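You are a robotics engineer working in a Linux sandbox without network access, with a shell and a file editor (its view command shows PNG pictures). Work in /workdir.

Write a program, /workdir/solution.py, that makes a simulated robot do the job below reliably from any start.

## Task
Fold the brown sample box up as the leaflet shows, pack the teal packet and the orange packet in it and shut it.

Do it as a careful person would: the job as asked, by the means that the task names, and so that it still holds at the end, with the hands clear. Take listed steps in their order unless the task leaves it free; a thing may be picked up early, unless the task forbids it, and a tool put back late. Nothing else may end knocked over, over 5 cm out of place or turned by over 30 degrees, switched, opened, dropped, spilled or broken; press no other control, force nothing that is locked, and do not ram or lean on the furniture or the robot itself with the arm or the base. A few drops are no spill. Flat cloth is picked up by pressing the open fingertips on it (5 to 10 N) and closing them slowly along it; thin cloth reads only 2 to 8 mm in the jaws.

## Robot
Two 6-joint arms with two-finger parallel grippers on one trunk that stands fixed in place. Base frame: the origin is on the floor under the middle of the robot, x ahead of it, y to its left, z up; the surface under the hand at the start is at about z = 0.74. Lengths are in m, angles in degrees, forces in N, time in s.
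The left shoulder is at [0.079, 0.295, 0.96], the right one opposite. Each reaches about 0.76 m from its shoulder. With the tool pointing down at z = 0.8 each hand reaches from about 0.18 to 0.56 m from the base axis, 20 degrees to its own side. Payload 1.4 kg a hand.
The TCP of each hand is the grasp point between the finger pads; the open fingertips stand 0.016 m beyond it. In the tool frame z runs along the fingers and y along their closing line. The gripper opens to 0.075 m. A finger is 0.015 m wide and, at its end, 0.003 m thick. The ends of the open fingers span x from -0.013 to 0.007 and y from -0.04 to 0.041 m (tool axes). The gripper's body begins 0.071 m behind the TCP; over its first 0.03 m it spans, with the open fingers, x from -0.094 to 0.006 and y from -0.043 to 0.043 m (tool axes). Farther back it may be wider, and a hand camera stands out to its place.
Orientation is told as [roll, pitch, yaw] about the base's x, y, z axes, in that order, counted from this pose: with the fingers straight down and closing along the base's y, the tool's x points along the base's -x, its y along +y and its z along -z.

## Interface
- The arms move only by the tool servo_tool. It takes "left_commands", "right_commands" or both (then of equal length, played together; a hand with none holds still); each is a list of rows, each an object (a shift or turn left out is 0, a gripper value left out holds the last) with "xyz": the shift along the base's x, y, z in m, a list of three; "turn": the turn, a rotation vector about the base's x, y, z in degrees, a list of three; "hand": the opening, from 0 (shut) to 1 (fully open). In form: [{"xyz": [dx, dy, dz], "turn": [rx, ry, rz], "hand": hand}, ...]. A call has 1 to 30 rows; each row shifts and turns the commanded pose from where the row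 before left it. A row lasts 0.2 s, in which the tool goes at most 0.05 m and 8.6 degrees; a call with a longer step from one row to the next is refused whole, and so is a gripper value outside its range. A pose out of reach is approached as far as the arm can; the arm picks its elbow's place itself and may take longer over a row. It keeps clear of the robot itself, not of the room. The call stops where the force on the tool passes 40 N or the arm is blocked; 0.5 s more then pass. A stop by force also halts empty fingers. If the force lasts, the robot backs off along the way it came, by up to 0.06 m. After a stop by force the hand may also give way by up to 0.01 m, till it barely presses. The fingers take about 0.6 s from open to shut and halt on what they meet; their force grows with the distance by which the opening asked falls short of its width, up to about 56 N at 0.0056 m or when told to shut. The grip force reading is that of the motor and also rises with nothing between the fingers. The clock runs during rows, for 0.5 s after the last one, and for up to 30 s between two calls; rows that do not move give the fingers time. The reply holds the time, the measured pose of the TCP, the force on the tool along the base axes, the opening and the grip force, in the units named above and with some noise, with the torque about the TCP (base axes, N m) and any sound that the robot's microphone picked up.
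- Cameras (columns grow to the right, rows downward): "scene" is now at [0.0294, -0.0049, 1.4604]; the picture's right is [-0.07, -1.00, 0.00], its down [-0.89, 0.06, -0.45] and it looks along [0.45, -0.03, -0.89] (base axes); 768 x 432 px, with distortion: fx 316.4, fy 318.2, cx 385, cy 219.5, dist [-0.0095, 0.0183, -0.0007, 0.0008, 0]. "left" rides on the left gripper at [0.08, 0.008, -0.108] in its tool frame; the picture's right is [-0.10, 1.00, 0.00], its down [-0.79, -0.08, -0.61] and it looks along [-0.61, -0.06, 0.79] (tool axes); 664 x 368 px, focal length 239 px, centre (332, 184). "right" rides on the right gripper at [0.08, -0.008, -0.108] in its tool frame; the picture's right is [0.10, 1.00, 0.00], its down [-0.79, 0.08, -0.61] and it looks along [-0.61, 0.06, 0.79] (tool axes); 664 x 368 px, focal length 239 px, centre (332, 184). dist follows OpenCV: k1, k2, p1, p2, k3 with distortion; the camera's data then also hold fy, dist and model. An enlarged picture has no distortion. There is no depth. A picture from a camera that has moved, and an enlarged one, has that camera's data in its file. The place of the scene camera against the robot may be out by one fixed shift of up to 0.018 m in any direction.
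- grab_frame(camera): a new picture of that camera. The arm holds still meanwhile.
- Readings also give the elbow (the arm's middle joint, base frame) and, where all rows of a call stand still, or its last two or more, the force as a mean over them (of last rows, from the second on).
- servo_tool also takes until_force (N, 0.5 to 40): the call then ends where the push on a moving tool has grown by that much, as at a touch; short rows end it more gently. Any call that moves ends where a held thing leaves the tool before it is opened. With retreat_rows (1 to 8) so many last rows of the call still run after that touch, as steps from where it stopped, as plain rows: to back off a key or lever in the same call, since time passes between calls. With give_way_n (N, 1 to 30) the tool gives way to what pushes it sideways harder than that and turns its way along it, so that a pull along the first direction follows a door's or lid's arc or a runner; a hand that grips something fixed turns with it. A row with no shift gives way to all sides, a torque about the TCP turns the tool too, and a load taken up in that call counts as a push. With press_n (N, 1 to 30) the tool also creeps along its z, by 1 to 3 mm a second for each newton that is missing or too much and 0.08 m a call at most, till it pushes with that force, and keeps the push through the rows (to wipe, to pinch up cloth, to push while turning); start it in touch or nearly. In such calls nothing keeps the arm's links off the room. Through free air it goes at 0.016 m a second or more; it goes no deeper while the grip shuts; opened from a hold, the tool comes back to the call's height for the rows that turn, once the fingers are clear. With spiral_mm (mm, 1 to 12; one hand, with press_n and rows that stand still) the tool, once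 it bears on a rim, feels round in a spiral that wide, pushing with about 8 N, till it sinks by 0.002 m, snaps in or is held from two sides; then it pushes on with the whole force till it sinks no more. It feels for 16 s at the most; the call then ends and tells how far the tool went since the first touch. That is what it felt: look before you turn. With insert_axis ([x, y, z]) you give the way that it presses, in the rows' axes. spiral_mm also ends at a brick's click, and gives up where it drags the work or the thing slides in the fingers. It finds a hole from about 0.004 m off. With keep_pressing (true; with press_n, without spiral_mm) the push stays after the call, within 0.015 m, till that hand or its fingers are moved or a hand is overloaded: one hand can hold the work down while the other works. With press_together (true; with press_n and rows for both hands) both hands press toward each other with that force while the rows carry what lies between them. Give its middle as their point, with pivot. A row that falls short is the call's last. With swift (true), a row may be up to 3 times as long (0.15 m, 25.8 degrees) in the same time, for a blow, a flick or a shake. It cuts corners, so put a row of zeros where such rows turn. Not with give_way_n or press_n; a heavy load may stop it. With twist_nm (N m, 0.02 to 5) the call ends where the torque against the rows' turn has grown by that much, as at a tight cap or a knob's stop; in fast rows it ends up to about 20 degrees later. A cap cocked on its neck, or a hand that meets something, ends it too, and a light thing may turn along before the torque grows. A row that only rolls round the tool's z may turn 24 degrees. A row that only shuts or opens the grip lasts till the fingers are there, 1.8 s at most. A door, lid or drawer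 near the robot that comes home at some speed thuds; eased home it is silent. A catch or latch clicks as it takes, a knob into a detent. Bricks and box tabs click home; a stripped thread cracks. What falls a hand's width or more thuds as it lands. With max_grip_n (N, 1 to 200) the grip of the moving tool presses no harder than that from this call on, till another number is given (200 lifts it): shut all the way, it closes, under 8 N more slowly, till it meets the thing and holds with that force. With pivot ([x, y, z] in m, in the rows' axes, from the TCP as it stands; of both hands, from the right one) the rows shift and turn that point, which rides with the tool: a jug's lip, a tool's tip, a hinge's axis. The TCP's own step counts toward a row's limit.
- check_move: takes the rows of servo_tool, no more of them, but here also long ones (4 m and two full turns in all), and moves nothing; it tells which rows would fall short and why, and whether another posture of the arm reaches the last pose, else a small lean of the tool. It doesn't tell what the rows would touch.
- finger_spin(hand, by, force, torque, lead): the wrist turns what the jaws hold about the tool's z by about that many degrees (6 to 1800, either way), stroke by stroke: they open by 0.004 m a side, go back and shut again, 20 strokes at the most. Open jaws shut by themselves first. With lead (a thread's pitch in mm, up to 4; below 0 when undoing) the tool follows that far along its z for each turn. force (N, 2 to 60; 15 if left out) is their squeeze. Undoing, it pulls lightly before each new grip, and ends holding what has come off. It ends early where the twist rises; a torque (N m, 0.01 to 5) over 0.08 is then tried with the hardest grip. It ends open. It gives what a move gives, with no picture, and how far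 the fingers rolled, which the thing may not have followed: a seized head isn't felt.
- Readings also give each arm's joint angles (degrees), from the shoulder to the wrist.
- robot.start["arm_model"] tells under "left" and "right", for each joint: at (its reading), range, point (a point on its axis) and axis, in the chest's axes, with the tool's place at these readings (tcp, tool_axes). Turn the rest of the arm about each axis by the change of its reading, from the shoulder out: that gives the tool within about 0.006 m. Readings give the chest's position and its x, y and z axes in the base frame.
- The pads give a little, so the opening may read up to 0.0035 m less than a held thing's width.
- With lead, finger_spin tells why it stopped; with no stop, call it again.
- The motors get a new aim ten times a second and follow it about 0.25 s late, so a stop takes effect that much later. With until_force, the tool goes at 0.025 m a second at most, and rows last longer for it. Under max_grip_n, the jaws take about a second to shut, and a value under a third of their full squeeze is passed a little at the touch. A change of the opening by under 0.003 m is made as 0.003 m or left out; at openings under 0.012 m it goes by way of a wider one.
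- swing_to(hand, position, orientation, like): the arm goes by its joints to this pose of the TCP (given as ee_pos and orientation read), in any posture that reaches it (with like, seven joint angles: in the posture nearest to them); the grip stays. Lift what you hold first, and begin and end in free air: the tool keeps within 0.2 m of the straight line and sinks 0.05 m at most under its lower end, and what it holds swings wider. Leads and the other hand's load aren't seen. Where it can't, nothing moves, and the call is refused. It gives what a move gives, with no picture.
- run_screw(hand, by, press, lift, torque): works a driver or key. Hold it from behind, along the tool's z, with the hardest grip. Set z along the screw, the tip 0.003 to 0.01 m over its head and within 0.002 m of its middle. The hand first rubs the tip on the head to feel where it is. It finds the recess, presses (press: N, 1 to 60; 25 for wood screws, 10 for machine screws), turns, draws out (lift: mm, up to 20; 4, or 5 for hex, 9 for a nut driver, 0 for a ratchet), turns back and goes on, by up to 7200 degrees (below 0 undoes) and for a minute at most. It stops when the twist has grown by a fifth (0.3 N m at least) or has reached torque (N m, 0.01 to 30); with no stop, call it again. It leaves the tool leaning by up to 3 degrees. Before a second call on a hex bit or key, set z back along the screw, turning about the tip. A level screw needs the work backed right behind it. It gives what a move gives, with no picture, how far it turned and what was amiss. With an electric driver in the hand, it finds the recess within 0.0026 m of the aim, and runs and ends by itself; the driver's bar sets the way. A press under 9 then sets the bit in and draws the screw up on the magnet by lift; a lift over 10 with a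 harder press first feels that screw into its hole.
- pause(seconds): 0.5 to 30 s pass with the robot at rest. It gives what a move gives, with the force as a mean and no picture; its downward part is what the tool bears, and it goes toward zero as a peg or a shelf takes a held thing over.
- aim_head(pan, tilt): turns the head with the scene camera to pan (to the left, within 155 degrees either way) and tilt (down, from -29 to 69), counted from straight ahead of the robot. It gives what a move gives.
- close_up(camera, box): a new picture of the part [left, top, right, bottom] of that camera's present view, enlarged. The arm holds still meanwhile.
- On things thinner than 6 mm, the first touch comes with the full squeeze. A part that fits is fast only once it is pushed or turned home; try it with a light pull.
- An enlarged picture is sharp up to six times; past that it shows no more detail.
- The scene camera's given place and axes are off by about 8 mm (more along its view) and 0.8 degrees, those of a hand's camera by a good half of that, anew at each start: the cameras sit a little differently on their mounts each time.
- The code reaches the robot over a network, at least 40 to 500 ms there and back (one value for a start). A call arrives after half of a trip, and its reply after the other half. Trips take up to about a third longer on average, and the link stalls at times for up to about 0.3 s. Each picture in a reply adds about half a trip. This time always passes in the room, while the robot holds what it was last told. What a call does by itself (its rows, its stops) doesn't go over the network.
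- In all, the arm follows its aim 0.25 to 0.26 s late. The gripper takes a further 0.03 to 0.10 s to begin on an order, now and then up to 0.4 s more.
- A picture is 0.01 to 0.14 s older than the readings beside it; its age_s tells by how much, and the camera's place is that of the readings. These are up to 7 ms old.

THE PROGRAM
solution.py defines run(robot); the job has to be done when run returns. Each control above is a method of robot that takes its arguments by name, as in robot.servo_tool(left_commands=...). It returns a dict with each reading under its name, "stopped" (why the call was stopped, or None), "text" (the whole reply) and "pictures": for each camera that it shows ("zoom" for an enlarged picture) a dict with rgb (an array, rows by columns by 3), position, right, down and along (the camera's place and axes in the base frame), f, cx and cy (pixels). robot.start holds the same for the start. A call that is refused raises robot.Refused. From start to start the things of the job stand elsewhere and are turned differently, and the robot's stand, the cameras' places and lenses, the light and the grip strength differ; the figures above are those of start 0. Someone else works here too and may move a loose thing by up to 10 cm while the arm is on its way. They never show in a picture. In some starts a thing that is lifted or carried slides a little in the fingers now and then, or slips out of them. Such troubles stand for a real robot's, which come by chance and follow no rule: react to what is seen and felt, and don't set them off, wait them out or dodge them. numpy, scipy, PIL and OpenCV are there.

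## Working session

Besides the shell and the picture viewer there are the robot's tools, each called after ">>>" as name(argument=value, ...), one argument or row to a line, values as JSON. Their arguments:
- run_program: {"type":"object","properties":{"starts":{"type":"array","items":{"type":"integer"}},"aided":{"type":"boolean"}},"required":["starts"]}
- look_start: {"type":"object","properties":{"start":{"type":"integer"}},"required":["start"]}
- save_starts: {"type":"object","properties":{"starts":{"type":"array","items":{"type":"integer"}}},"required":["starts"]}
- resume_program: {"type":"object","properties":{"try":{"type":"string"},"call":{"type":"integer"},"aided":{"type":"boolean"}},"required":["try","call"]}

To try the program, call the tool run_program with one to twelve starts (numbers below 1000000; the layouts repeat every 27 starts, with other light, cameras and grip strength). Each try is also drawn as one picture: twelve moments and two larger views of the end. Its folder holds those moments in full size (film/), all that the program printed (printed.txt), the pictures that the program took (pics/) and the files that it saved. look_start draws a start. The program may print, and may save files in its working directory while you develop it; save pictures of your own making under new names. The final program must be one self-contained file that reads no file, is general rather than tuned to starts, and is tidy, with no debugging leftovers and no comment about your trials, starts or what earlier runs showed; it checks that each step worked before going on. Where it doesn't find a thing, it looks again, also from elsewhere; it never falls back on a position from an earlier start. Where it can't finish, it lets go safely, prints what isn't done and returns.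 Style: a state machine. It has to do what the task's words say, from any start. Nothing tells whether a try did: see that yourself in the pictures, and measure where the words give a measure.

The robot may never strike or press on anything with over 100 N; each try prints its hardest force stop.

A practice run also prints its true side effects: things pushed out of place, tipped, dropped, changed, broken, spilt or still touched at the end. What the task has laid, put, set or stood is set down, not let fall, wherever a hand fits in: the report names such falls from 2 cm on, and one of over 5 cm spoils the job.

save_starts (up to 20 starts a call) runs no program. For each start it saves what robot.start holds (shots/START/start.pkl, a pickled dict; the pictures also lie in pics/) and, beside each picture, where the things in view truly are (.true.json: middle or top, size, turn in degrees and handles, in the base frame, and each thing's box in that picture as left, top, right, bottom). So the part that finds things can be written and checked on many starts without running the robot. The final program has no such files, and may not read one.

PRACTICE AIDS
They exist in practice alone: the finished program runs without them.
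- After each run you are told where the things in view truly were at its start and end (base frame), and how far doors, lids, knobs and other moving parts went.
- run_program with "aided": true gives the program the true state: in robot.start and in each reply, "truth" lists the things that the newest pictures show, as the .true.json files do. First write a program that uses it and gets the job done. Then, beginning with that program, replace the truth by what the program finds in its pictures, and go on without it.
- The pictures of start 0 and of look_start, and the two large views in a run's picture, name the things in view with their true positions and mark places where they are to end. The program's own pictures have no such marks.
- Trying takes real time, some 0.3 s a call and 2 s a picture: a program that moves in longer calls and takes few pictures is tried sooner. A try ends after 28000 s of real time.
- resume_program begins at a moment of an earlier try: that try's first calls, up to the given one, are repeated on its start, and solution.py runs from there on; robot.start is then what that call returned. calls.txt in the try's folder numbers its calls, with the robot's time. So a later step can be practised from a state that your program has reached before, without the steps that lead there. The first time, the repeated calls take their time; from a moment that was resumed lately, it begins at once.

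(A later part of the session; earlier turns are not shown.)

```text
truly, at the end (base frame, m): brown sample box middle [0.436, -0.478, 0.066], turned -169.0 degrees; teal packet middle [0.3, 0.198, 0.749], turned 8.0 degrees; brown sample box inside top [0.435, -0.477, 0.064], turned -169.0 degrees; orange packet middle [0.554, 0.221, 0.749], turned -138.0 degrees; blue shorts middle [0.494, 0.58, 0.773], its own corners (two of the hem, then the upper outer ends) [[0.449, 0.591, 0.741], [0.457, 0.462, 0.741], [0.562, 0.462, 0.746], [0.587, 0.611, 0.742]], the middle of its top edge [0.514, 0.505, 0.741], 18% lying open; spool of white cord middle [0.45, 0.31, 0.763], turned 180.0 degrees
truly, parts that move: brown sample box right lid wing turns from 90 (shut) to 0 (open) degrees: 0 at the start, 0 to 0.2 on the way, 0.2 at the end; brown sample box right back ear turns from 90 (shut) to 0 (open) degrees: 0 at the start, -3.5 to 147.6 on the way, 87.5 at the end; brown sample box right side turns from 90 (shut) to 0 (open) degrees: -0 at the start, -0 to 138.6 on the way, 81 at the end; brown sample box lid turns from 90 (shut) to 0 (open) degrees: -0 at the start, -0.9 to 0.6 on the way, -0.9 at the end; brown sample box lid flap turns from 90 (shut) to 0 (open) degrees: 0 at the start, 0 to 0.1 on the way, 0.1 at the end; brown sample box back wall turns from 90 (shut) to 0 (open) degrees: -0 at the start, -2.2 to 2.5 on the way, -2.1 at the end; brown sample box left back ear turns from 90 (shut) to 0 (open) degrees: 0 at the start, -4.3 to 153 on the way, 90.9 at the end; brown sample box left lid wing turns from 90 (shut) to 0 (open) degrees: 0 at the start, 0 to 0.2 on the way, 0.2 at the end
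TROUBLE [546] lock_front: a move was cut short (stopped in row 2 (left hand): the force on the tool passed its limit at 40 N (the readings are from after the stop); the command ['new', 'insist', 'new', 'drive', 'play', 'after_stop']
TROUBLE [561] recover: the carton does not look as it should ['look']
TROUBLE [572] recover: the carton does not look as it should ['look']
TROUBLE [583] recover: the carton does not look as it should ['look']
TROUBLE [594] recover: the carton does not look as it should ['look']
TROUBLE [605] recover: the carton does not look as it should ['look']
TROUBLE [616] recover: the carton does not look as it should ['look']
TRUE [40.3, 33.6, 0.1, -2.1, -0.9, 0.1] [[-145.0, 572.0, 8.0], [52.0, 734.0, 8.0]]
END 616 real=2044 survey calibrate first_sidex2 turn_round square_side turn_round first_side square_sidex6 turn_earx4 raise_front lock_front recoverx6 | ('(97,-356) yaw -34.4 s+=80 fe+=89 be+=82 s-=81 fe-=93 be-=90 f=28 t=-11 i=-11', 'gape', np.float64(180.0))

start 85: the program ran to its end; ended at 1480 s after 772 calls; force stops 0; side effects: none; picture: runs/095_start85/film.png
truly, at the start (base frame, m): brown sample box middle [0.395, -0.08, 0.741], turned 65.0 degrees; teal packet middle [0.339, 0.148, 0.749], turned -72.0 degrees; brown sample box inside top [0.393, -0.079, 0.743], turned 65.0 degrees; orange packet middle [0.447, 0.124, 0.749], turned -124.0 degrees; spool of white cord middle [0.45, 0.26, 0.763], turned 180.0 degrees; brown sample box right back ear middle [0.358, 0.043, 0.741], turned to 0.0 degrees (shut 90.0, open 0.0); brown sample box right lid wing middle [0.277, 0.068, 0.741], turned to 0.0 degrees (shut 90.0, open 0.0); brown sample box left back ear middle [0.277, -0.13, 0.741], turned to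 0.0 degrees (shut 90.0, open 0.0); brown sample box left side middle [0.354, -0.167, 0.741], turned to -0.0 degrees (shut 90.0, open 0.0); brown sample box back wall middle [0.317, -0.044, 0.741], turned to -0.0 degrees (shut 90.0, open 0.0); brown sample box left lid wing middle [0.206, -0.085, 0.741], turned to 0.0 degrees (shut 90.0, open 0.0); brown sample box right side middle [0.435, 0.007, 0.741], turned to -0.0 degrees (shut 90.0, open 0.0); brown sample box left front ear middle [0.433, -0.204, 0.741], turned to -0.0 degrees (shut 90.0, open 0.0); brown sample box lid middle [0.244, -0.01, 0.741], turned to -0.0 degrees (shut 90.0, open 0.0); brown sample box front wall middle [0.472, -0.116, 0.741], turned to -0.0 degrees (shut 90.0, open 0.0); brown sample box wall top middle [0.497, -0.128, 0.741], turned to -0.0 degrees (shut 90.0, open 0.0)
truly, at the end (base frame, m): brown sample box middle [0.433, -0.149, 0.742], turned 178.0 degrees; teal packet middle [0.339, 0.148, 0.749], turned -72.0 degrees; brown sample box inside top [0.433, -0.151, 0.743], turned 178.0 degrees; orange packet middle [0.447, 0.124, 0.749], turned -124.0 degrees; brown sample box lid middle [0.427, -0.315, 0.741], turned to -1.0 degrees (shut 90.0, open 0.0); brown sample box back wall middle [0.43, -0.235, 0.741], turned to -0.0 degrees (shut 90.0, open 0.0); brown sample box left back ear middle [0.509, -0.237, 0.764], turned to -0.9 degrees (shut 90.0, open 0.0); brown sample box left lid wing middle [0.511, -0.321, 0.74], turned to -0.4 degrees (shut 90.0, open 0.0); brown sample box right lid wing middle [0.342, -0.315, 0.741], turned to 0.1 degrees (shut 90.0, open 0.0); brown sample box right back ear middle [0.334, -0.231, 0.742], turned to 0.4 degrees (shut 90.0, open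 0.0); brown sample box lid flap middle [0.424, -0.391, 0.739], turned to -0.0 degrees (shut 90.0, open 0.0); brown sample box left side middle [0.512, -0.152, 0.764], turned to 70.5 degrees (shut 90.0, open 0.0); brown sample box right side middle [0.337, -0.146, 0.742], turned to 0.4 degrees (shut 90.0, open 0.0); brown sample box front wall middle [0.436, -0.063, 0.742], turned to 0.0 degrees (shut 90.0, open 0.0); brown sample box left front ear middle [0.516, -0.065, 0.764], turned to -0.8 degrees (shut 90.0, open 0.0); brown sample box right front ear middle [0.34, -0.058, 0.742], turned to 0.2 degrees (shut 90.0, open 0.0)
truly, parts that move: brown sample box right back ear turns from 90 (shut) to 0 (open) degrees: 0 at the start, 0 to 0.4 on the way, 0.4 at the end; brown sample box right lid wing turns from 90 (shut) to 0 (open) degrees: 0 at the start, 0 to 0.1 on the way, 0.1 at the end; brown sample box left back ear turns from 90 (shut) to 0 (open) degrees: 0 at the start, -3.7 to 0 on the way, -0.9 at the end; brown sample box left side turns from 90 (shut) to 0 (open) degrees: -0 at the start, -0 to 139.2 on the way, 70.5 at the end; brown sample box back wall turns from 90 (shut) to 0 (open) degrees: -0 at the start, -0.4 to 0.6 on the way, -0 at the end; brown sample box left lid wing turns from 90 (shut) to 0 (open) degrees: 0 at the start, -1.8 to 0 on the way, -0.4 at the end; brown sample box right side turns from 90 (shut) to 0 (open) degrees: -0 at the start, -0 to 0.5 on the way, 0.4 at the end; brown sample box left front ear turns from 90 (shut) to 0 (open) degrees: -0 at the start, -3.7 to 1 on the way, -0.8 at the end
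TROUBLE [229] turn_round: the carton could not be brought into place ['carry', 'carry']
TROUBLE [330] turn_round: the carton could not be brought into place ['carry', 'carry']
TROUBLE [440] turn_round: the carton could not be brought into place ['carry', 'carry']
TROUBLE [543] turn_round: the carton could not be brought into place ['carry', 'carry']
TROUBLE [641] turn_round: the carton could not be brought into place ['carry', 'carry']
TROUBLE [665] turn_round: a move led out of reach ['carry', 'carry', 'grasp', 'take', 'take', 'settle', 'settle', 'play', 'after_shortfall']
TROUBLE [772] turn_round: the carton could not be brought into place ['carry', 'carry']
TRUE [0.0, 0.0, 0.0, -0.0, -1.0, -0.0] [[109.0, -301.0, 8.0], [-1.0, -285.0, 8.0]]
END 772 real=1446 survey calibrate first_sidex3 turn_round square_side turn_round recover turn_round recover turn_round recover turn_round recover turn_round recover turn_round recover turn_round | ('(425,-161) yaw 175.8 s-=69', 'gape', np.float64(180.0))

start 82: the program ran to its end; ended at 2451 s after 1234 calls; force stops 0; side effects: none; picture: runs/095_start82/film.png
truly, at the start (base frame, m): brown sample box middle [0.345, -0.057, 0.741], turned -70.0 degrees; teal packet middle [0.31, 0.196, 0.749], turned 116.0 degrees; brown sample box inside top [0.346, -0.057, 0.743], turned -70.0 degrees; orange packet middle [0.488, 0.175, 0.749], turned -108.0 degrees; brown sample box front wall middle [0.264, -0.087, 0.741], turned to -0.0 degrees (shut 90.0, open 0.0); brown sample box left front ear middle [0.23, 0.003, 0.741], turned to -0.0 degrees (shut 90.0, open 0.0); brown sample box wall top middle [0.238, -0.096, 0.741], turned to -0.0 degrees (shut 90.0, open 0.0); brown sample box inner wall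 middle [0.213, -0.105, 0.741], turned to 0.0 degrees (shut 90.0, open 0.0); brown sample box left side middle [0.312, 0.032, 0.741], turned to -0.0 degrees (shut 90.0, open 0.0); spool of white cord middle [0.4, 0.26, 0.763], turned -180.0 degrees; brown sample box right front ear middle [0.295, -0.177, 0.741], turned to -0.0 degrees (shut 90.0, open 0.0); brown sample box right side middle [0.377, -0.147, 0.741], turned to -0.0 degrees (shut 90.0, open 0.0); brown sample box back wall middle [0.425, -0.028, 0.741], turned to -0.0 degrees (shut 90.0, open 0.0); brown sample box left back ear middle [0.392, 0.061, 0.741], turned to 0.0 degrees (shut 90.0, open 0.0); brown sample box right back ear middle [0.457, -0.118, 0.741], turned to 0.0 degrees (shut 90.0, open 0.0); brown sample box lid middle [0.501, -0.001, 0.741], turned to -0.0 degrees (shut 90.0, open 0.0)
truly, at the end (base frame, m): brown sample box middle [0.376, -0.093, 0.741], turned -148.0 degrees; blue shorts middle [0.444, 0.531, 0.773], its own corners (two of the hem, then the upper outer ends) [[0.398, 0.541, 0.741], [0.407, 0.412, 0.741], [0.511, 0.413, 0.746], [0.537, 0.561, 0.742]], the middle of its top edge [0.464, 0.455, 0.741], 18% lying open; spool of white cord middle [0.4, 0.26, 0.763], turned -180.0 degrees; brown sample box right lid wing middle [0.324, -0.131, 0.773], turned to 99.0 degrees (shut 90.0, open 0.0); brown sample box right side middle [0.316, -0.131, 0.766], turned to 91.1 degrees (shut 90.0, open 0.0); brown sample box back wall middle [0.41, -0.146, 0.766], turned to 87.4 degrees (shut 90.0, open 0.0)
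truly, parts that move: brown sample box front wall turns from 90 (shut) to 0 (open) degrees: -0 at the start, -0 to 93.9 on the way, 89.5 at the end; brown sample box left front ear turns from 90 (shut) to 0 (open) degrees: -0 at the start, -4.3 to 159.1 on the way, 89.6 at the end; brown sample box wall top turns from 90 (shut) to 0 (open) degrees: -0 at the start, -0 to 98.1 on the way, 80.9 at the end; brown sample box inner wall turns from 90 (shut) to 0 (open) degrees: 0 at the start, 0 to 110.1 on the way, 98.1 at the end; brown sample box left side turns from 90 (shut) to 0 (open) degrees: -0 at the start, -0 to 138.9 on the way, 89.4 at the end; brown sample box right front ear turns from 90 (shut) to 0 (open) degrees: -0 at the start, -3.8 to 145.1 on the way, 89.6 at the end; brown sample box right side turns from 90 (shut) to 0 (open) degrees: -0 at the start, -0 to 138.5 on the way, 91.1 at the end; brown sample box back wall turns from 90 (shut) to 0 (open) degrees: -0 at the start, -1.1 to 90.5 on the way, 87.4 at the end
TROUBLE [522] lock_front: the inner wall did not fold down ['pinch_walls']
TROUBLE [652] lock_front: a move led out of reach ['press_tabs', 'new', 'bear_down', 'new', 'drive', 'play', 'after_shortfall']
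TROUBLE [851] lay_flat: the carton has moved ['grasp', 'take', 'take', 'confirm']
TROUBLE [891] raise_wing: the right fingers did not close on the wing+ ['bend_on_lid', 'prepare', 'grasp', 'take', 'take']
TRUE [89.5, 80.9, 98.1, 87.4, 92.1, 87.5] [[33.0, 5.0, 11.0], [-25.0, 6.0, 11.0]]
END 1234 real=3183 survey calibrate first_sidex3 second_side square_sidex3 turn_earx5 raise_front lock_front recover lock_front recover press_front raise_back raise_wingx2 square_wing lay_flat recover raise_wing recover square_wing bend_flap bend_lid packx2 shut press_home finish | ('(381,-92) yaw -147.0 b=90 l=90 fl=90 w+=101 w-=102', 'gape', np.float64(0.3))

start 83: the program ran to its end; ended at 1245 s after 559 calls; force stops 0; side effects: none; picture: runs/095_start83/film.png
truly, at the start (base frame, m): brown sample box middle [0.452, -0.204, 0.741], turned -88.0 degrees; teal packet middle [0.411, 0.045, 0.749], turned -56.0 degrees; brown sample box inside top [0.453, -0.204, 0.743], turned -88.0 degrees; orange packet middle [0.56, -0.015, 0.749], turned 22.0 degrees; brown sample box inner wall middle [0.312, -0.21, 0.741], turned to -0.0 degrees (shut 90.0, open 0.0); brown sample box wall top middle [0.339, -0.209, 0.741], turned to -0.0 degrees (shut 90.0, open 0.0); brown sample box front wall middle [0.366, -0.207, 0.741], turned to -0.0 degrees (shut 90.0, open 0.0); brown sample box right front ear middle [0.368, -0.303, 0.741], turned to -0.0 degrees (shut 90.0, open 0.0); brown sample box left front ear middle [0.361, -0.112, 0.741], turned to -0.0 degrees (shut 90.0, open 0.0); brown sample box right side middle [0.455, -0.3, 0.741], turned to -0.0 degrees (shut 90.0, open 0.0); brown sample box left side middle [0.448, -0.108, 0.741], turned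 to -0.0 degrees (shut 90.0, open 0.0); brown sample box back wall middle [0.537, -0.201, 0.741], turned to -0.0 degrees (shut 90.0, open 0.0); brown sample box right back ear middle [0.541, -0.296, 0.741], turned to 0.0 degrees (shut 90.0, open 0.0); blue shorts middle [0.594, 0.43, 0.773], its own corners (two of the hem, then the upper outer ends) [[0.548, 0.441, 0.741], [0.557, 0.312, 0.741], [0.662, 0.312, 0.746], [0.687, 0.46, 0.742]], the middle of its top edge [0.614, 0.355, 0.741], 18% lying open; brown sample box left back ear middle [0.533, -0.105, 0.741], turned to 0.0 degrees (shut 90.0, open 0.0); brown sample box lid middle [0.618, -0.198, 0.741], turned to -0.0 degrees (shut 90.0, open 0.0)
truly, at the end (base frame, m): brown sample box middle [0.424, -0.218, 0.742], turned 149.0 degrees; teal packet middle [0.411, 0.045, 0.749], turned -56.0 degrees; brown sample box inside top [0.423, -0.22, 0.743], turned 149.0 degrees; orange packet middle [0.564, -0.013, 0.749], turned 25.0 degrees; brown sample box inner wall middle [0.473, -0.136, 0.809], turned to 1.5 degrees (shut 90.0, open 0.0); brown sample box left back ear middle [0.437, -0.291, 0.769], turned to 94.0 degrees (shut 90.0, open 0.0); brown sample box wall top middle [0.471, -0.139, 0.782], turned to 30.2 degrees (shut 90.0, open 0.0); brown sample box right front ear middle [0.415, -0.137, 0.771], turned to 76.9 degrees (shut 90.0, open 0.0); brown sample box back wall middle [0.38, -0.292, 0.742], turned to 0.0 degrees (shut 90.0, open 0.0); brown sample box lid middle [0.339, -0.361, 0.741], turned to -0.1 degrees (shut 90.0, open 0.0); brown sample box left lid wing middle [0.411, -0.407, 0.742], turned to 0.1 degrees (shut 90.0, open 0.0); brown sample box right back ear middle [0.351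, -0.242, 0.771], turned to 90.4 degrees (shut 90.0, open 0.0); brown sample box front wall middle [0.463, -0.152, 0.76], turned to 51.1 degrees (shut 90.0, open 0.0); brown sample box left side middle [0.489, -0.257, 0.765], turned to 81.7 degrees (shut 90.0, open 0.0); brown sample box right side middle [0.358, -0.179, 0.765], turned to 76.7 degrees (shut 90.0, open 0.0); brown sample box lid flap middle [0.301, -0.427, 0.742], turned to 0.3 degrees (shut 90.0, open 0.0)
truly, parts that move: brown sample box inner wall turns from 90 (shut) to 0 (open) degrees: -0 at the start, -1.8 to 13 on the way, 1.5 at the end; brown sample box wall top turns from 90 (shut) to 0 (open) degrees: -0 at the start, -0 to 96.8 on the way, 30.2 at the end; brown sample box front wall turns from 90 (shut) to 0 (open) degrees: -0 at the start, -0 to 93.7 on the way, 51.1 at the end; brown sample box right front ear turns from 90 (shut) to 0 (open) degrees: -0 at the start, -4.8 to 149 on the way, 76.9 at the end; brown sample box left front ear turns from 90 (shut) to 0 (open) degrees: -0 at the start, -3.6 to 154.2 on the way, 92 at the end; brown sample box right side turns from 90 (shut) to 0 (open) degrees: -0 at the start, -0 to 138.5 on the way, 76.7 at the end; brown sample box left side turns from 90 (shut) to 0 (open) degrees: -0 at the start, -0 to 138.4 on the way, 81.7 at the end; brown sample box back wall turns from 90 (shut) to 0 (open) degrees: -0 at the start, -1.2 to 4.7 on the way, 0 at the end
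TROUBLE [437] lock_front: the inner wall did not fold down ['pinch_walls']
TROUBLE [494] lock_front: the inner wall did not fold down ['pinch_walls']
TROUBLE [511] turn_ear: there is no way to pinch the front ear+ ['prepare', 'feasible']
TROUBLE [523] turn_ear: there is no way to pinch the front ear+ ['prepare', 'feasible']
TROUBLE [536] turn_ear: there is no way to pinch the front ear+ ['prepare', 'feasible']
TROUBLE [548] turn_ear: there is no way to pinch the front ear+ ['prepare', 'feasible']
TROUBLE [559] turn_ear: there is no way to pinch the front ear+ ['prepare', 'feasible']
TRUE [51.1, 30.2, 1.5, 0.0, -0.1, 0.3] [[137.0, -213.0, 8.0], [-24.0, -239.0, 8.0]]
END 559 real=1686 survey calibrate first_sidex2 second_side square_sidex2 turn_earx4 raise_front lock_front recover lock_front recover turn_ear recover turn_ear recover turn_ear recover turn_ear recover turn_ear | ('(423,-208) yaw 150.0 s+=77 fe+=76 be+=88 s-=82 fe-=91 be-=93 f=53 t=18 i=14', 'gape', np.float64(180.0))

start 84: the program ran to its end; ended at 2649 s after 1149 calls; force stops 1, the hardest at 42 N; side effects: sample box flap is still touched; picture: runs/095_start84/film.png
truly, at the start (base frame, m): brown sample box middle [0.485, -0.128, 0.741], turned -106.0 degrees; teal packet middle [0.51, 0.064, 0.749], turned 50.0 degrees; brown sample box inside top [0.487, -0.128, 0.743], turned -106.0 degrees; orange packet middle [0.336, 0.138, 0.749], turned 67.0 degrees; brown sample box left front ear middle [0.427, -0.012, 0.741], turned to -0.0 degrees (shut 90.0, open 0.0); spool of white cord middle [0.5, 0.21, 0.763], turned 180.0 degrees; brown sample box inner wall middle [0.35, -0.089, 0.741], turned to 0.0 degrees (shut 90.0, open 0.0); brown sample box wall top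 middle [0.376, -0.097, 0.741], turned to -0.0 degrees (shut 90.0, open 0.0); brown sample box front wall middle [0.403, -0.104, 0.741], turned to -0.0 degrees (shut 90.0, open 0.0); brown sample box left side middle [0.511, -0.036, 0.741], turned to -0.0 degrees (shut 90.0, open 0.0); brown sample box right front ear middle [0.375, -0.196, 0.741], turned to -0.0 degrees (shut 90.0, open 0.0); brown sample box left back ear middle [0.593, -0.059, 0.741], turned to 0.0 degrees (shut 90.0, open 0.0); brown sample box right side middle [0.459, -0.22, 0.741], turned to -0.0 degrees (shut 90.0, open 0.0); brown sample box back wall middle [0.568, -0.151, 0.741], turned to -0.0 degrees (shut 90.0, open 0.0)
truly, at the end (base frame, m): brown sample box middle [0.354, -0.055, 0.763], turned -72.0 degrees; teal packet middle [0.513, 0.072, 0.749], turned 62.0 degrees; brown sample box inside top [0.356, -0.055, 0.764], turned -72.0 degrees; orange packet middle [0.336, 0.138, 0.749], turned 67.0 degrees; brown sample box right lid wing middle [0.523, -0.069, 0.787], turned to 96.6 degrees (shut 90.0, open 0.0); brown sample box lid flap middle [0.574, 0.016, 0.79], turned to 0.4 degrees (shut 90.0, open 0.0); brown sample box lid middle [0.505, -0.007, 0.77], turned to -0.6 degrees (shut 90.0, open 0.0); brown sample box left lid wing middle [0.48, 0.069, 0.783], turned to 45.1 degrees (shut 90.0, open 0.0); brown sample box right back ear middle [0.429, -0.078, 0.765], turned to 88.1 degrees (shut 90.0, open 0.0); brown sample box back wall middle [0.431, -0.031, 0.748], turned to 36.7 degrees (shut 90.0, open 0.0); brown sample box right side middle [0.384, -0.121, 0.786], turned to 90.0 degrees (shut 90.0, open 0.0); spool of white cord middle [0.5, 0.21, 0.763], turned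 180.0 degrees; brown sample box left back ear middle [0.399, 0.006, 0.766], turned to 93.2 degrees (shut 90.0, open 0.0); brown sample box left side middle [0.34, 0.015, 0.786], turned to 90.0 degrees (shut 90.0, open 0.0); brown sample box inner wall middle [0.314, -0.068, 0.806], turned to 100.4 degrees (shut 90.0, open 0.0); brown sample box wall top middle [0.318, -0.067, 0.829], turned to 78.6 degrees (shut 90.0, open 0.0)
truly, parts that move: brown sample box left front ear turns from 90 (shut) to 0 (open) degrees: -0 at the start, -4.8 to 153 on the way, 89.6 at the end; brown sample box inner wall turns from 90 (shut) to 0 (open) degrees: 0 at the start, -4.8 to 110.6 on the way, 100.4 at the end; brown sample box wall top turns from 90 (shut) to 0 (open) degrees: -0 at the start, -0.9 to 93.2 on the way, 78.6 at the end; brown sample box front wall turns from 90 (shut) to 0 (open) degrees: -0 at the start, -0.1 to 99.6 on the way, 89.5 at the end; brown sample box left side turns from 90 (shut) to 0 (open) degrees: -0 at the start, -0 to 139.6 on the way, 90 at the end; brown sample box right front ear turns from 90 (shut) to 0 (open) degrees: -0 at the start, -3.3 to 151.7 on the way, 89.6 at the end; brown sample box left back ear turns from 90 (shut) to 0 (open) degrees: 0 at the start, -4.7 to 158 on the way, 93.2 at the end; brown sample box right side turns from 90 (shut) to 0 (open) degrees: -0 at the start, -0 to 138.3 on the way, 90 at the end
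TROUBLE [521] lock_front: the inner wall did not fold down ['pinch_walls']
TROUBLE [594] lock_front: the inner wall did not fold down ['pinch_walls']
TROUBLE [640] lock_front: a move was cut short (stopped in row 15 (right hand): the force on the tool passed its limit at 42 N (the readings are from after the stop); the comma ['pin', 'follow', 'new', 'drive', 'play', 'after_stop']
TROUBLE [702] lock_front: the inner wall did not fold down ['pinch_walls']
TROUBLE [759] lock_front: the inner wall did not fold down ['pinch_walls']
TROUBLE [1043] square_wing: a move led out of reach ['new', 'insist', 'new', 'drive', 'play', 'after_shortfall']
TROUBLE [1149] square_wing: the carton does not look as it should ['look']
TRUE [89.5, 78.6, 100.4, 36.7, -0.6, 0.4] [[-124.0, 105.0, 43.0], [-190.0, -35.0, -65.0]]
END 1149 real=3389 survey calibrate first_sidex3 second_side square_sidex5 turn_earx4 raise_front lock_front recover lock_front recover lock_front recover lock_front recover lock_front recover lock_front raise_back raise_wingx2 square_wing recover square_wing lay_flat square_wing | ('(404,-52) yaw -89.8 tilt 37 b=37 w+=99 w-=45', 'gape', np.float64(142.5))
```

```bash
cd /workdir && ls runs | tail -15 && wc -l src/*.py && grep -n "nudge" -r src | head -20
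```

```text
094_start76
094_start77
094_start80
095_start100
095_start104
095_start107
095_start51
095_start59
095_start67
095_start73
095_start77
095_start82
095_start83
095_start84
095_start85
   106 src/a_head.py
   242 src/b_arm.py
   152 src/c_model.py
   284 src/d_vision.py
   179 src/e_find.py
   308 src/f_rig.py
   179 src/g_plan.py
   349 src/h_work.py
   821 src/i_job.py
  2620 total
src/h_work.py:213:    def nudge(self, arm, angle):
src/h_work.py:234:            self.nudge(arm, least)
```

```bash
cd /workdir && cat src/h_work.py
```

```text
# ---------------------------------------------------------------- skills

CAMERA_IN_TOOL = np.array([0.08, 0.0, -0.108])
SIGHT_IN_TOOL = unit([-0.3, 0.0, 0.95])
PARKED = {side: np.array([45.0 * side, 10, 95, 74, 0, 5 * side]) for side in (1, -1)}
LEAN_ON = 8 * MM
PRESS_ON = 14 * MM
BEAR_DOWN = 26 * MM
GENTLY = 0.12
SLIP = 1.1
RECOGNISED = 0.27
TABLE_TOP = [[x, y, TABLE] for x in (0.22, 0.75) for y in (-0.15, 0.42)]
LID_PARTS = carried_by("back")
SPRUNG_OPEN, SHUT = {"back": 46, "lid": 39, "flap": 56}, {"back": 88, "lid": 88, "flap": 90}
SQUARE_FIRST = [0, -15, 15, -30, 30, -45, 45]
KEPT_SHARE = [0, 15, 60], [0.5, 0.565, 0.6]


class Bench:
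    """What is known of the table and the things on it, and the skills that work with them."""

    def __init__(self, robot):
        self.rig = Rig(robot)
        self.left, self.right = self.rig.arms
        self.rng = np.random.default_rng(0)
        self.carton = None
        self.corner = (0.0, -1.0)
        self.things = np.zeros((0, 3))
        self.packets = {}
        self.packed = {}
        self.held = {}
        self.load = None
        self.unsure = {}
        self.overview = None

    @property
    def locked(self):
        """Whether both tabs of the front wall have been heard to click home."""
        return self.rig.clicks >= 2

    def surroundings(self, arm=None, but=None):
        """All but the carton and the packet named; the other arm counts if this one is given."""
        clouds = [pose(PACKET_DOTS) for colour, pose in self.packets.items() if colour != but]
        found = Obstacles(self.corner, self.things).plus(*clouds)
        other = self.rig.other(arm)
        return found.beside(other, [other.joints], other.width) if arm else found

    def obstacles(self, arm):
        return self.surroundings(arm).plus(self.carton.dots())

    def travel(self, arm, goal, opening=None, obstacles=None):
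        """Go through free air to a pose or to joints."""
        arm.drifted(np.zeros(6))
        joints = arm.joints_for(goal) if isinstance(goal, Pose) else goal
        if spare(joints) < 0:
            raise Trouble(f"the {arm.name} arm cannot reach there")
        opening = arm.opening if opening is None else opening
        path = route(arm, joints, obstacles or self.obstacles(arm), max(opening, arm.opening))
        self.rig.drive({arm: path}, openings={arm: opening})

    def park(self, arm):
        self.travel(arm, PARKED[arm.side], WIDE)

    def reset_aims(self):
        """Bring the raised arms to their parking places by the robot's own move, after which its aims are known."""
        for arm in self.rig.arms:
            self.rig.swing(arm, PARKED[arm.side])

    def lookouts(self, arm, target, obstacles, gap, count, far=0.27):
        """Joints from which the hand's camera has the target in plain sight."""
        found = []
        for _ in range(200 * count):
            R = axes(turn(toward(self.rng.uniform(0, 360)), self.rng.uniform(0, 60)) @ -UP,
                     toward(self.rng.uniform(0, 360)))
            joints = arm.joints_for(Pose(target - R @ (SIGHT_IN_TOOL * self.rng.uniform(0.18, far) + CAMERA_IN_TOOL), R))
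            if spare(joints) > 6 and (R @ SIGHT_IN_TOOL)[2] < -0.55 and obstacles.gap(arm, joints, WIDE) > gap:
                found.append(joints)
                if len(found) == count:
                    break
        return found

    def stand_by(self, arm):
        """Take the hand to its own side of the carton, where its camera looks at it."""
        middle = self.carton.at(0, 0, 25)
        options = self.lookouts(arm, middle, self.obstacles(arm), 0.03, 60, far=0.33)

        def cost(joints):
            beside = (arm.side * (hand_skin(arm.pose_of(joints), WIDE) - middle)[:, 1]).min()
            return 3000 * max(0.0, 0.12 - beside) + np.abs(joints - arm.wanted).max()

        if options:
            self.travel(arm, min(options, key=cost), WIDE)
        else:
            self.park(arm)

    def close_view(self, points):
        """An enlarged picture of these points from the scene camera."""
        pixels = self.overview.project(points)[0]
        middle, size = (pixels.max(0) + pixels.min(0)) / 2, self.overview.size
        half = min(max(((np.ptp(pixels, axis=0) + 30) / size).max(), 0.2), 1.0) * size / 2
        middle = np.clip(middle, half, size - half)
        return self.rig.view("scene", [*(middle - half), *(middle + half)])

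    def look(self, **doubt):
        """Measure the carton anew, and with it how far the hands are off and where nearby packets lie."""
        views = [self.close_view(self.carton.corners())] + [self.rig.view(arm.name) for arm in self.rig.arms]
        fit = self.measure(views, doubt)
        if fit.match < RECOGNISED:
            raise Trouble("the carton does not look as it should")
        self.carton, self.unsure = fit.carton, {}
        for arm, drift in zip(self.rig.arms, fit.drifts[1:]):
            arm.drifted(drift)
        self.packets = {colour: find_packet(views[0], colour) or pose for colour, pose in self.packets.items()}

    def measure(self, views, doubt):
        """The best fit of the carton, which may have tipped onto its back wall or off it unless it is held."""
        if any(self.held.values()) and self.carton.tilt > 5:
            return measured(self.carton, views, {"shift": 0.012, "turn": 5, **doubt})
        creeping = {name: 1.2 for name in (("back", "lid") if self.locked else SIDES) if self.carton.angles[name] > 20}
        guesses = [self.carton] if self.held else self.postures()
        return max((measured(guess, views, {**creeping, **doubt} if guess.tilt < 5 else {**doubt, "back": 0})
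                    for guess in guesses), key=lambda fit: fit.evidence)

    def postures(self):
        """The ways in which the carton can rest by itself."""
        if self.carton.angles["back"] > 70:
            return [self.carton.laid().bent(angles) for angles in (SHUT if self.carton.gape > 16 else {}, SPRUNG_OPEN)]
        return [self.carton.resting(tipped) for tipped in {False, self.carton.angles["back"] > 20}]

    def confirm(self, **doubt):
        """A last look from close by; returns the small motion by which the carton lies off where it was thought."""
        expected = self.carton
        self.look(**doubt)
        distance, angle = self.carton.pose.apart(expected.pose)
        if distance > 0.025 or angle > 12:
            raise Trouble("the carton has moved")
        return self.carton.laid().pose @ expected.laid().pose.inverse()

    def search(self, near):
        """Views in which to seek a thing that was last known there: from the head, then from the hands."""
        for arm in self.rig.arms:
            self.park(arm)
        yield self.close_view([near + 0.17 * toward(way) for way in range(0, 360, 90)])
        yield self.close_view(TABLE_TOP)
        for spot in [near, self.carton.at(0, 0), *(self.carton.at(*170 * toward(way)) for way in range(0, 360, 60))]:
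            for arm in self.rig.arms:
                for joints in self.lookouts(arm, spot, self.obstacles(arm), 0.03, 1, far=0.35):
                    self.travel(arm, joints)
                    yield self.rig.view(arm.name)
                    self.park(arm)

    def make_way(self, arm, postures, swept=NOTHING):
        """Take the other hand, if it is idle, out of the way of these postures and of what they move."""
        other = self.rig.other(arm)
        zones = (Obstacles(self.corner).beside(arm, postures, AJAR), 0.05), (Obstacles(self.corner, swept), ROOMY)
        if other not in self.held and any(zone.gap(other, other.joints, other.width) < room for zone, room in zones):
            self.park(other)

    def take(self, pinch, plan):
        """Close the fingers on the panel, after a last look; returns the plan fitted to where the carton lies."""
        arm = pinch.arm
        self.make_way(arm, pinch.sweep(self.carton, plan), np.vstack([carton.dots() for carton in through(plan, 15)]))
        self.travel(arm, pinch.entry(self.carton, plan[0]).back(RUN_UP), AJAR)
        motion = self.confirm(**{pinch.name: 3})
        plan = [carton.moved(motion) for carton in plan]
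        pose = pinch.entry(self.carton, plan[0])
        if min(spare(arm.joints_for(pose.back(way))) for way in (0, RUN_UP)) < -0.5:
            raise Trouble(f"the {pinch.name} has moved out of reach")
        self.rig.follow(arm, [pose.back(RUN_UP)])
        self.rig.settle(arm, 2 * MM)
        self.rig.follow(arm, [pose])
        self.rig.settle(arm)
        self.held[arm] = pinch
        if not self.rig.hold(arm, 200, PINCHED, 2 * MM):
            self.unsure = {pinch.name: 30}
            raise Trouble(f"the {arm.name} fingers did not close on the {pinch.name}")
        self.carton = plan[0]
        return plan

    def grasp(self, options, plan):
        """Take the pinch, out of these, that best leads the carton through the plan."""
        rated = best_pinch(options, plan, self.surroundings(), self.carton)
        return self.take(feasible(rated, f"pinch the {options[0].name}"), plan)

    def lead(self, arm, *cartons, press=LEAN_ON, pace=0.6):
        """Bring the carton by the pinched panel through these states, leaning on the table."""
        states = through([self.carton, *cartons], 8)
        poses = [self.held[arm].on(carton) + -press * UP for carton in states]
        try:
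            self.rig.follow(arm, poses, pace)
        except Trouble:
            self.carton = states[np.argmin([np.dot(pose.apart(arm.pose), [500, 1]) for pose in poses])]
            raise
        self.carton = states[-1]

    def let_go(self, *arms, opening=AJAR):
        for arm in arms:
            if arm in self.held:
                if self.held.pop(arm):
                    self.rig.grip(arm, opening)
                self.withdraw(arm, -arm.goal.R[:, 2] * RUN_UP)

    def withdraw(self, arm, shift):
        """Move the tool that way from where it is, bending aside where the arm does not reach."""
        here = Pose(arm.pose.p, arm.goal.R)
        ends = [Pose(here.p + shift + aside * 0.4 * np.linalg.norm(shift) * way, turn(way, aside * angle) @ here.R)
                for aside in (0, 0.5, 1) for angle in (0, 15) for way in BALL if way @ shift > -MM]
        end, _ = easiest(ends, lambda pose, _: spare(arm.joints_for(pose)), 3.0)
        self.rig.follow(arm, [end or here])

    def nudge(self, arm, angle):
        """Push a pinched panel on to that angle with one fingertip, which takes less room than the pinch."""
        name, pinched = self.held[arm].name, self.held[arm].on(self.carton)
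        pivot, axis = self.carton.hinge(name)
        reached = self.carton.angles[name] + np.degrees(twist_of(arm.pose.R @ pinched.R.T) @ axis)
        tips = Pose.about(pivot, axis, angle - reached)(arm.pose([0, 0, TIP]))
        steeper, onward = turn(axis, -5), self.carton.frames[name].R[:, 2]
        self.rig.grip(arm, 10 * MM)
        pushing = tips_at(tips + steeper @ onward * (arm.width - PINCHED) / 2, steeper @ pinched.R)
        self.rig.insist(arm, [pushing], [onward], 0.015, MM)

    def overbend(self, arm, plan, most, dwell, press=LEAN_ON, least=0):
        """Hold the pinched panel well past its place, as far as there is room, so that it springs back to there."""
        pinch, last = self.held[arm], plan[-1]
        for angle in np.arange(last.angles[pinch.name], most + 1, 2):
            if best_pinch([pinch], [plan[-1], last.bent({pinch.name: angle})], self.surroundings(arm))[1] < 0.05:
                break
            last = last.bent({pinch.name: angle})
        self.unsure = {pinch.name: 40}
        self.lead(arm, *plan[1:], last, press=press)
        if last.angles[pinch.name] < least:
            self.nudge(arm, least)
        if dwell:
            self.rig.wait(dwell)
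        rest = max(last.angles[pinch.name], least) * np.interp(dwell, *KEPT_SHARE)
        self.lead(arm, last.bent({pinch.name: rest + 11}), press=press)
        self.lead(arm, self.carton.laid(), press=0)
        self.let_go(arm)
        self.carton = self.carton.bent({pinch.name: rest})
        self.stand_by(arm)
        self.look(**{pinch.name: 8})

    def wall_pinches(self, arm, name):
        """Pinches on a side wall that keep above the packets, and above the table where the wall leans far out."""
        out = 29 if self.packed or self.carton.angles[name] < 45 else 23
        return pinches(arm, name, [out], [0, -25, 25], SQUARE_FIRST)

    def carry(self, goal, suits=lambda carton: False):
        """Bring the carton by a side wall to that place, or to one that suits, with as many grips as it takes."""
        walls = [self.wall_pinches(arm, name) for arm in (self.right, self.left) for name in SIDES
                 if self.carton.angles[name] > 30]
        for _ in range(6):
            ways = [(options, between(self.carton, Carton(goal.pose, self.carton.angles), share))
                    for share in (1.0, 0.7, 0.4, 0.2) for options in walls]
            way, score = easiest(ways, lambda way, _: best_pinch(*way, self.surroundings(), self.carton, 0.6)[1], 0.6)
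            if score < FEASIBLE:
                spots = [(x, y, 19.5 if self.packed else 1.5) for x in (0, -30, 30) for y in (0, -25, 25)]
                self.drag(self.rig.arms, spots, capped((goal.pose.p - self.carton.pose.p) * [1, 1, 0], 0.07))
            else:
                arm = way[0][0].arm
                self.lead(arm, *self.grasp(*way)[1:], press=2 * MM)
                self.let_go(arm)
                self.look()
            distance, angle = self.carton.pose.apart(goal.pose)
            if distance < 0.025 and angle < 8 or suits(self.carton):
                return
        raise Trouble("the carton could not be brought into place")

    def best_place(self, rate, yaws):
        """The nearest place on the table where the carton is rated well even if it lies a little askew."""
        rest = cKDTree(self.surroundings().points)

        def rating(place, floor):
            score = (place.dots().mean(0)[:2] - self.corner - 0.02).min() / 0.02
            if score > floor:
                swept = np.vstack([carton.dots()[::3] for carton in between(self.carton, place, size=15)[1:]])
                score = min(score, rest.query(swept, distance_upper_bound=0.05)[0].min() / 0.02)
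            for askew in (-3, 3):
                if score > max(floor, 0.0):
                    score = min(score, rate(place.moved(Pose.about(place.pose.p, UP, askew))))
            return score

        yaws = [yaw for yaw in yaws if abs(yaw + 140 - wrap(self.carton.yaw + 140)) < 172]
        stations = itertools.product((0.38, 0.42, 0.46), self.corner[1] + steps(0.08, 0.28, 0.041), yaws)
        places = sorted((Carton.lying(*place, self.carton.angles) for place in stations),
                        key=lambda place: np.dot(place.pose.apart(self.carton.pose), [500, 1]))
        return easiest(places, rating, 0.8)

    def arrange(self, rate, yaws=range(-210, -59, 15)):
        """Bring the carton to where the next step is rated well enough; tells whether it lies so now."""
        for wanted in (0.65, 0.4, FEASIBLE):
            here = rate(self.carton)
            if here >= wanted:
                return True
            place, score = self.best_place(rate, yaws)
            if score > max(here + 0.1, FEASIBLE):
                self.carry(place, lambda carton: rate(carton) >= wanted)
        return rate(self.carton) >= FEASIBLE

    def prepare(self, ways, **where):
        """Arrange the carton for one of the ways, each some pinches and what gives their plan, and take hold.

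        Returns the arm and the plan.
        """
        def best(carton):
            return easiest(ways, lambda way, _: best_pinch(way[0], way[1](carton), self.surroundings(), carton, 0.9)[1], 0.9)

        self.arrange(lambda carton: best(carton)[1], **where)
        options, plan_for = feasible(best(self.carton), f"pinch the {ways[0][0][0].name}")
        return options[0].arm, self.grasp(options, plan_for(self.carton))

    def team_up(self, team, **where):
        """Arrange the carton for the two strokes that team picks on it, and return them."""
        self.arrange(lambda carton: team(carton)[1], **where)
        return feasible(team(self.carton), "bring both hands to the carton")

    def begin(self, stroke, frame, swept=NOTHING):
        """Bring the hand to the start of a stroke."""
        self.make_way(stroke.arm, stroke.sweep(frame), swept)
        self.travel(stroke.arm, *stroke.on(frame)[0])
        self.held[stroke.arm] = None

    def pin(self, stroke, frame, press=PRESS_ON):
        """From the start of a pin's stroke, press on the thing."""
        arm, (pose, _) = stroke.arm, stroke.on(frame)[0]
        self.rig.follow(arm, [pose])
        self.rig.settle(arm, 2 * MM)
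        self.rig.follow(arm, [pose + -(HOVER * MM + press) * UP], GENTLY)

    def slide(self, arms, frame, spots, shift, around, own=NOTHING, press=PRESS_ON):
        """Push a thing, with its own points, along the table under the fingertips of an arm, which is returned."""
        ends = [(frame + way, around.plus(own + way)) for way in (0 * shift, shift)]
        rated = easiest(pins(arms, spots, (0, 15, 28, 42, 55)), lambda pin, floor: min(pin.rate(*end, floor) for end in ends))
        stroke = feasible(rated, "slide a thing that has to be moved")
        self.begin(stroke, frame, np.vstack([own + part * shift for part in (0.5, 1)]))
        self.pin(stroke, frame, press)
        self.rig.follow(stroke.arm, [stroke.arm.goal + SLIP * shift], 0.3)
        self.let_go(stroke.arm)
        return stroke.arm

    def drag(self, arms, spots, shift):
        """Slide the carton under fingertips on one of these spots (mm) of its base."""
        before = self.carton
        arm = self.slide(arms, before.pose, spots, shift, self.surroundings(), before.dots())
        self.carton = before.moved(Pose(0.85 * shift))
        self.stand_by(arm)
        self.look()
```

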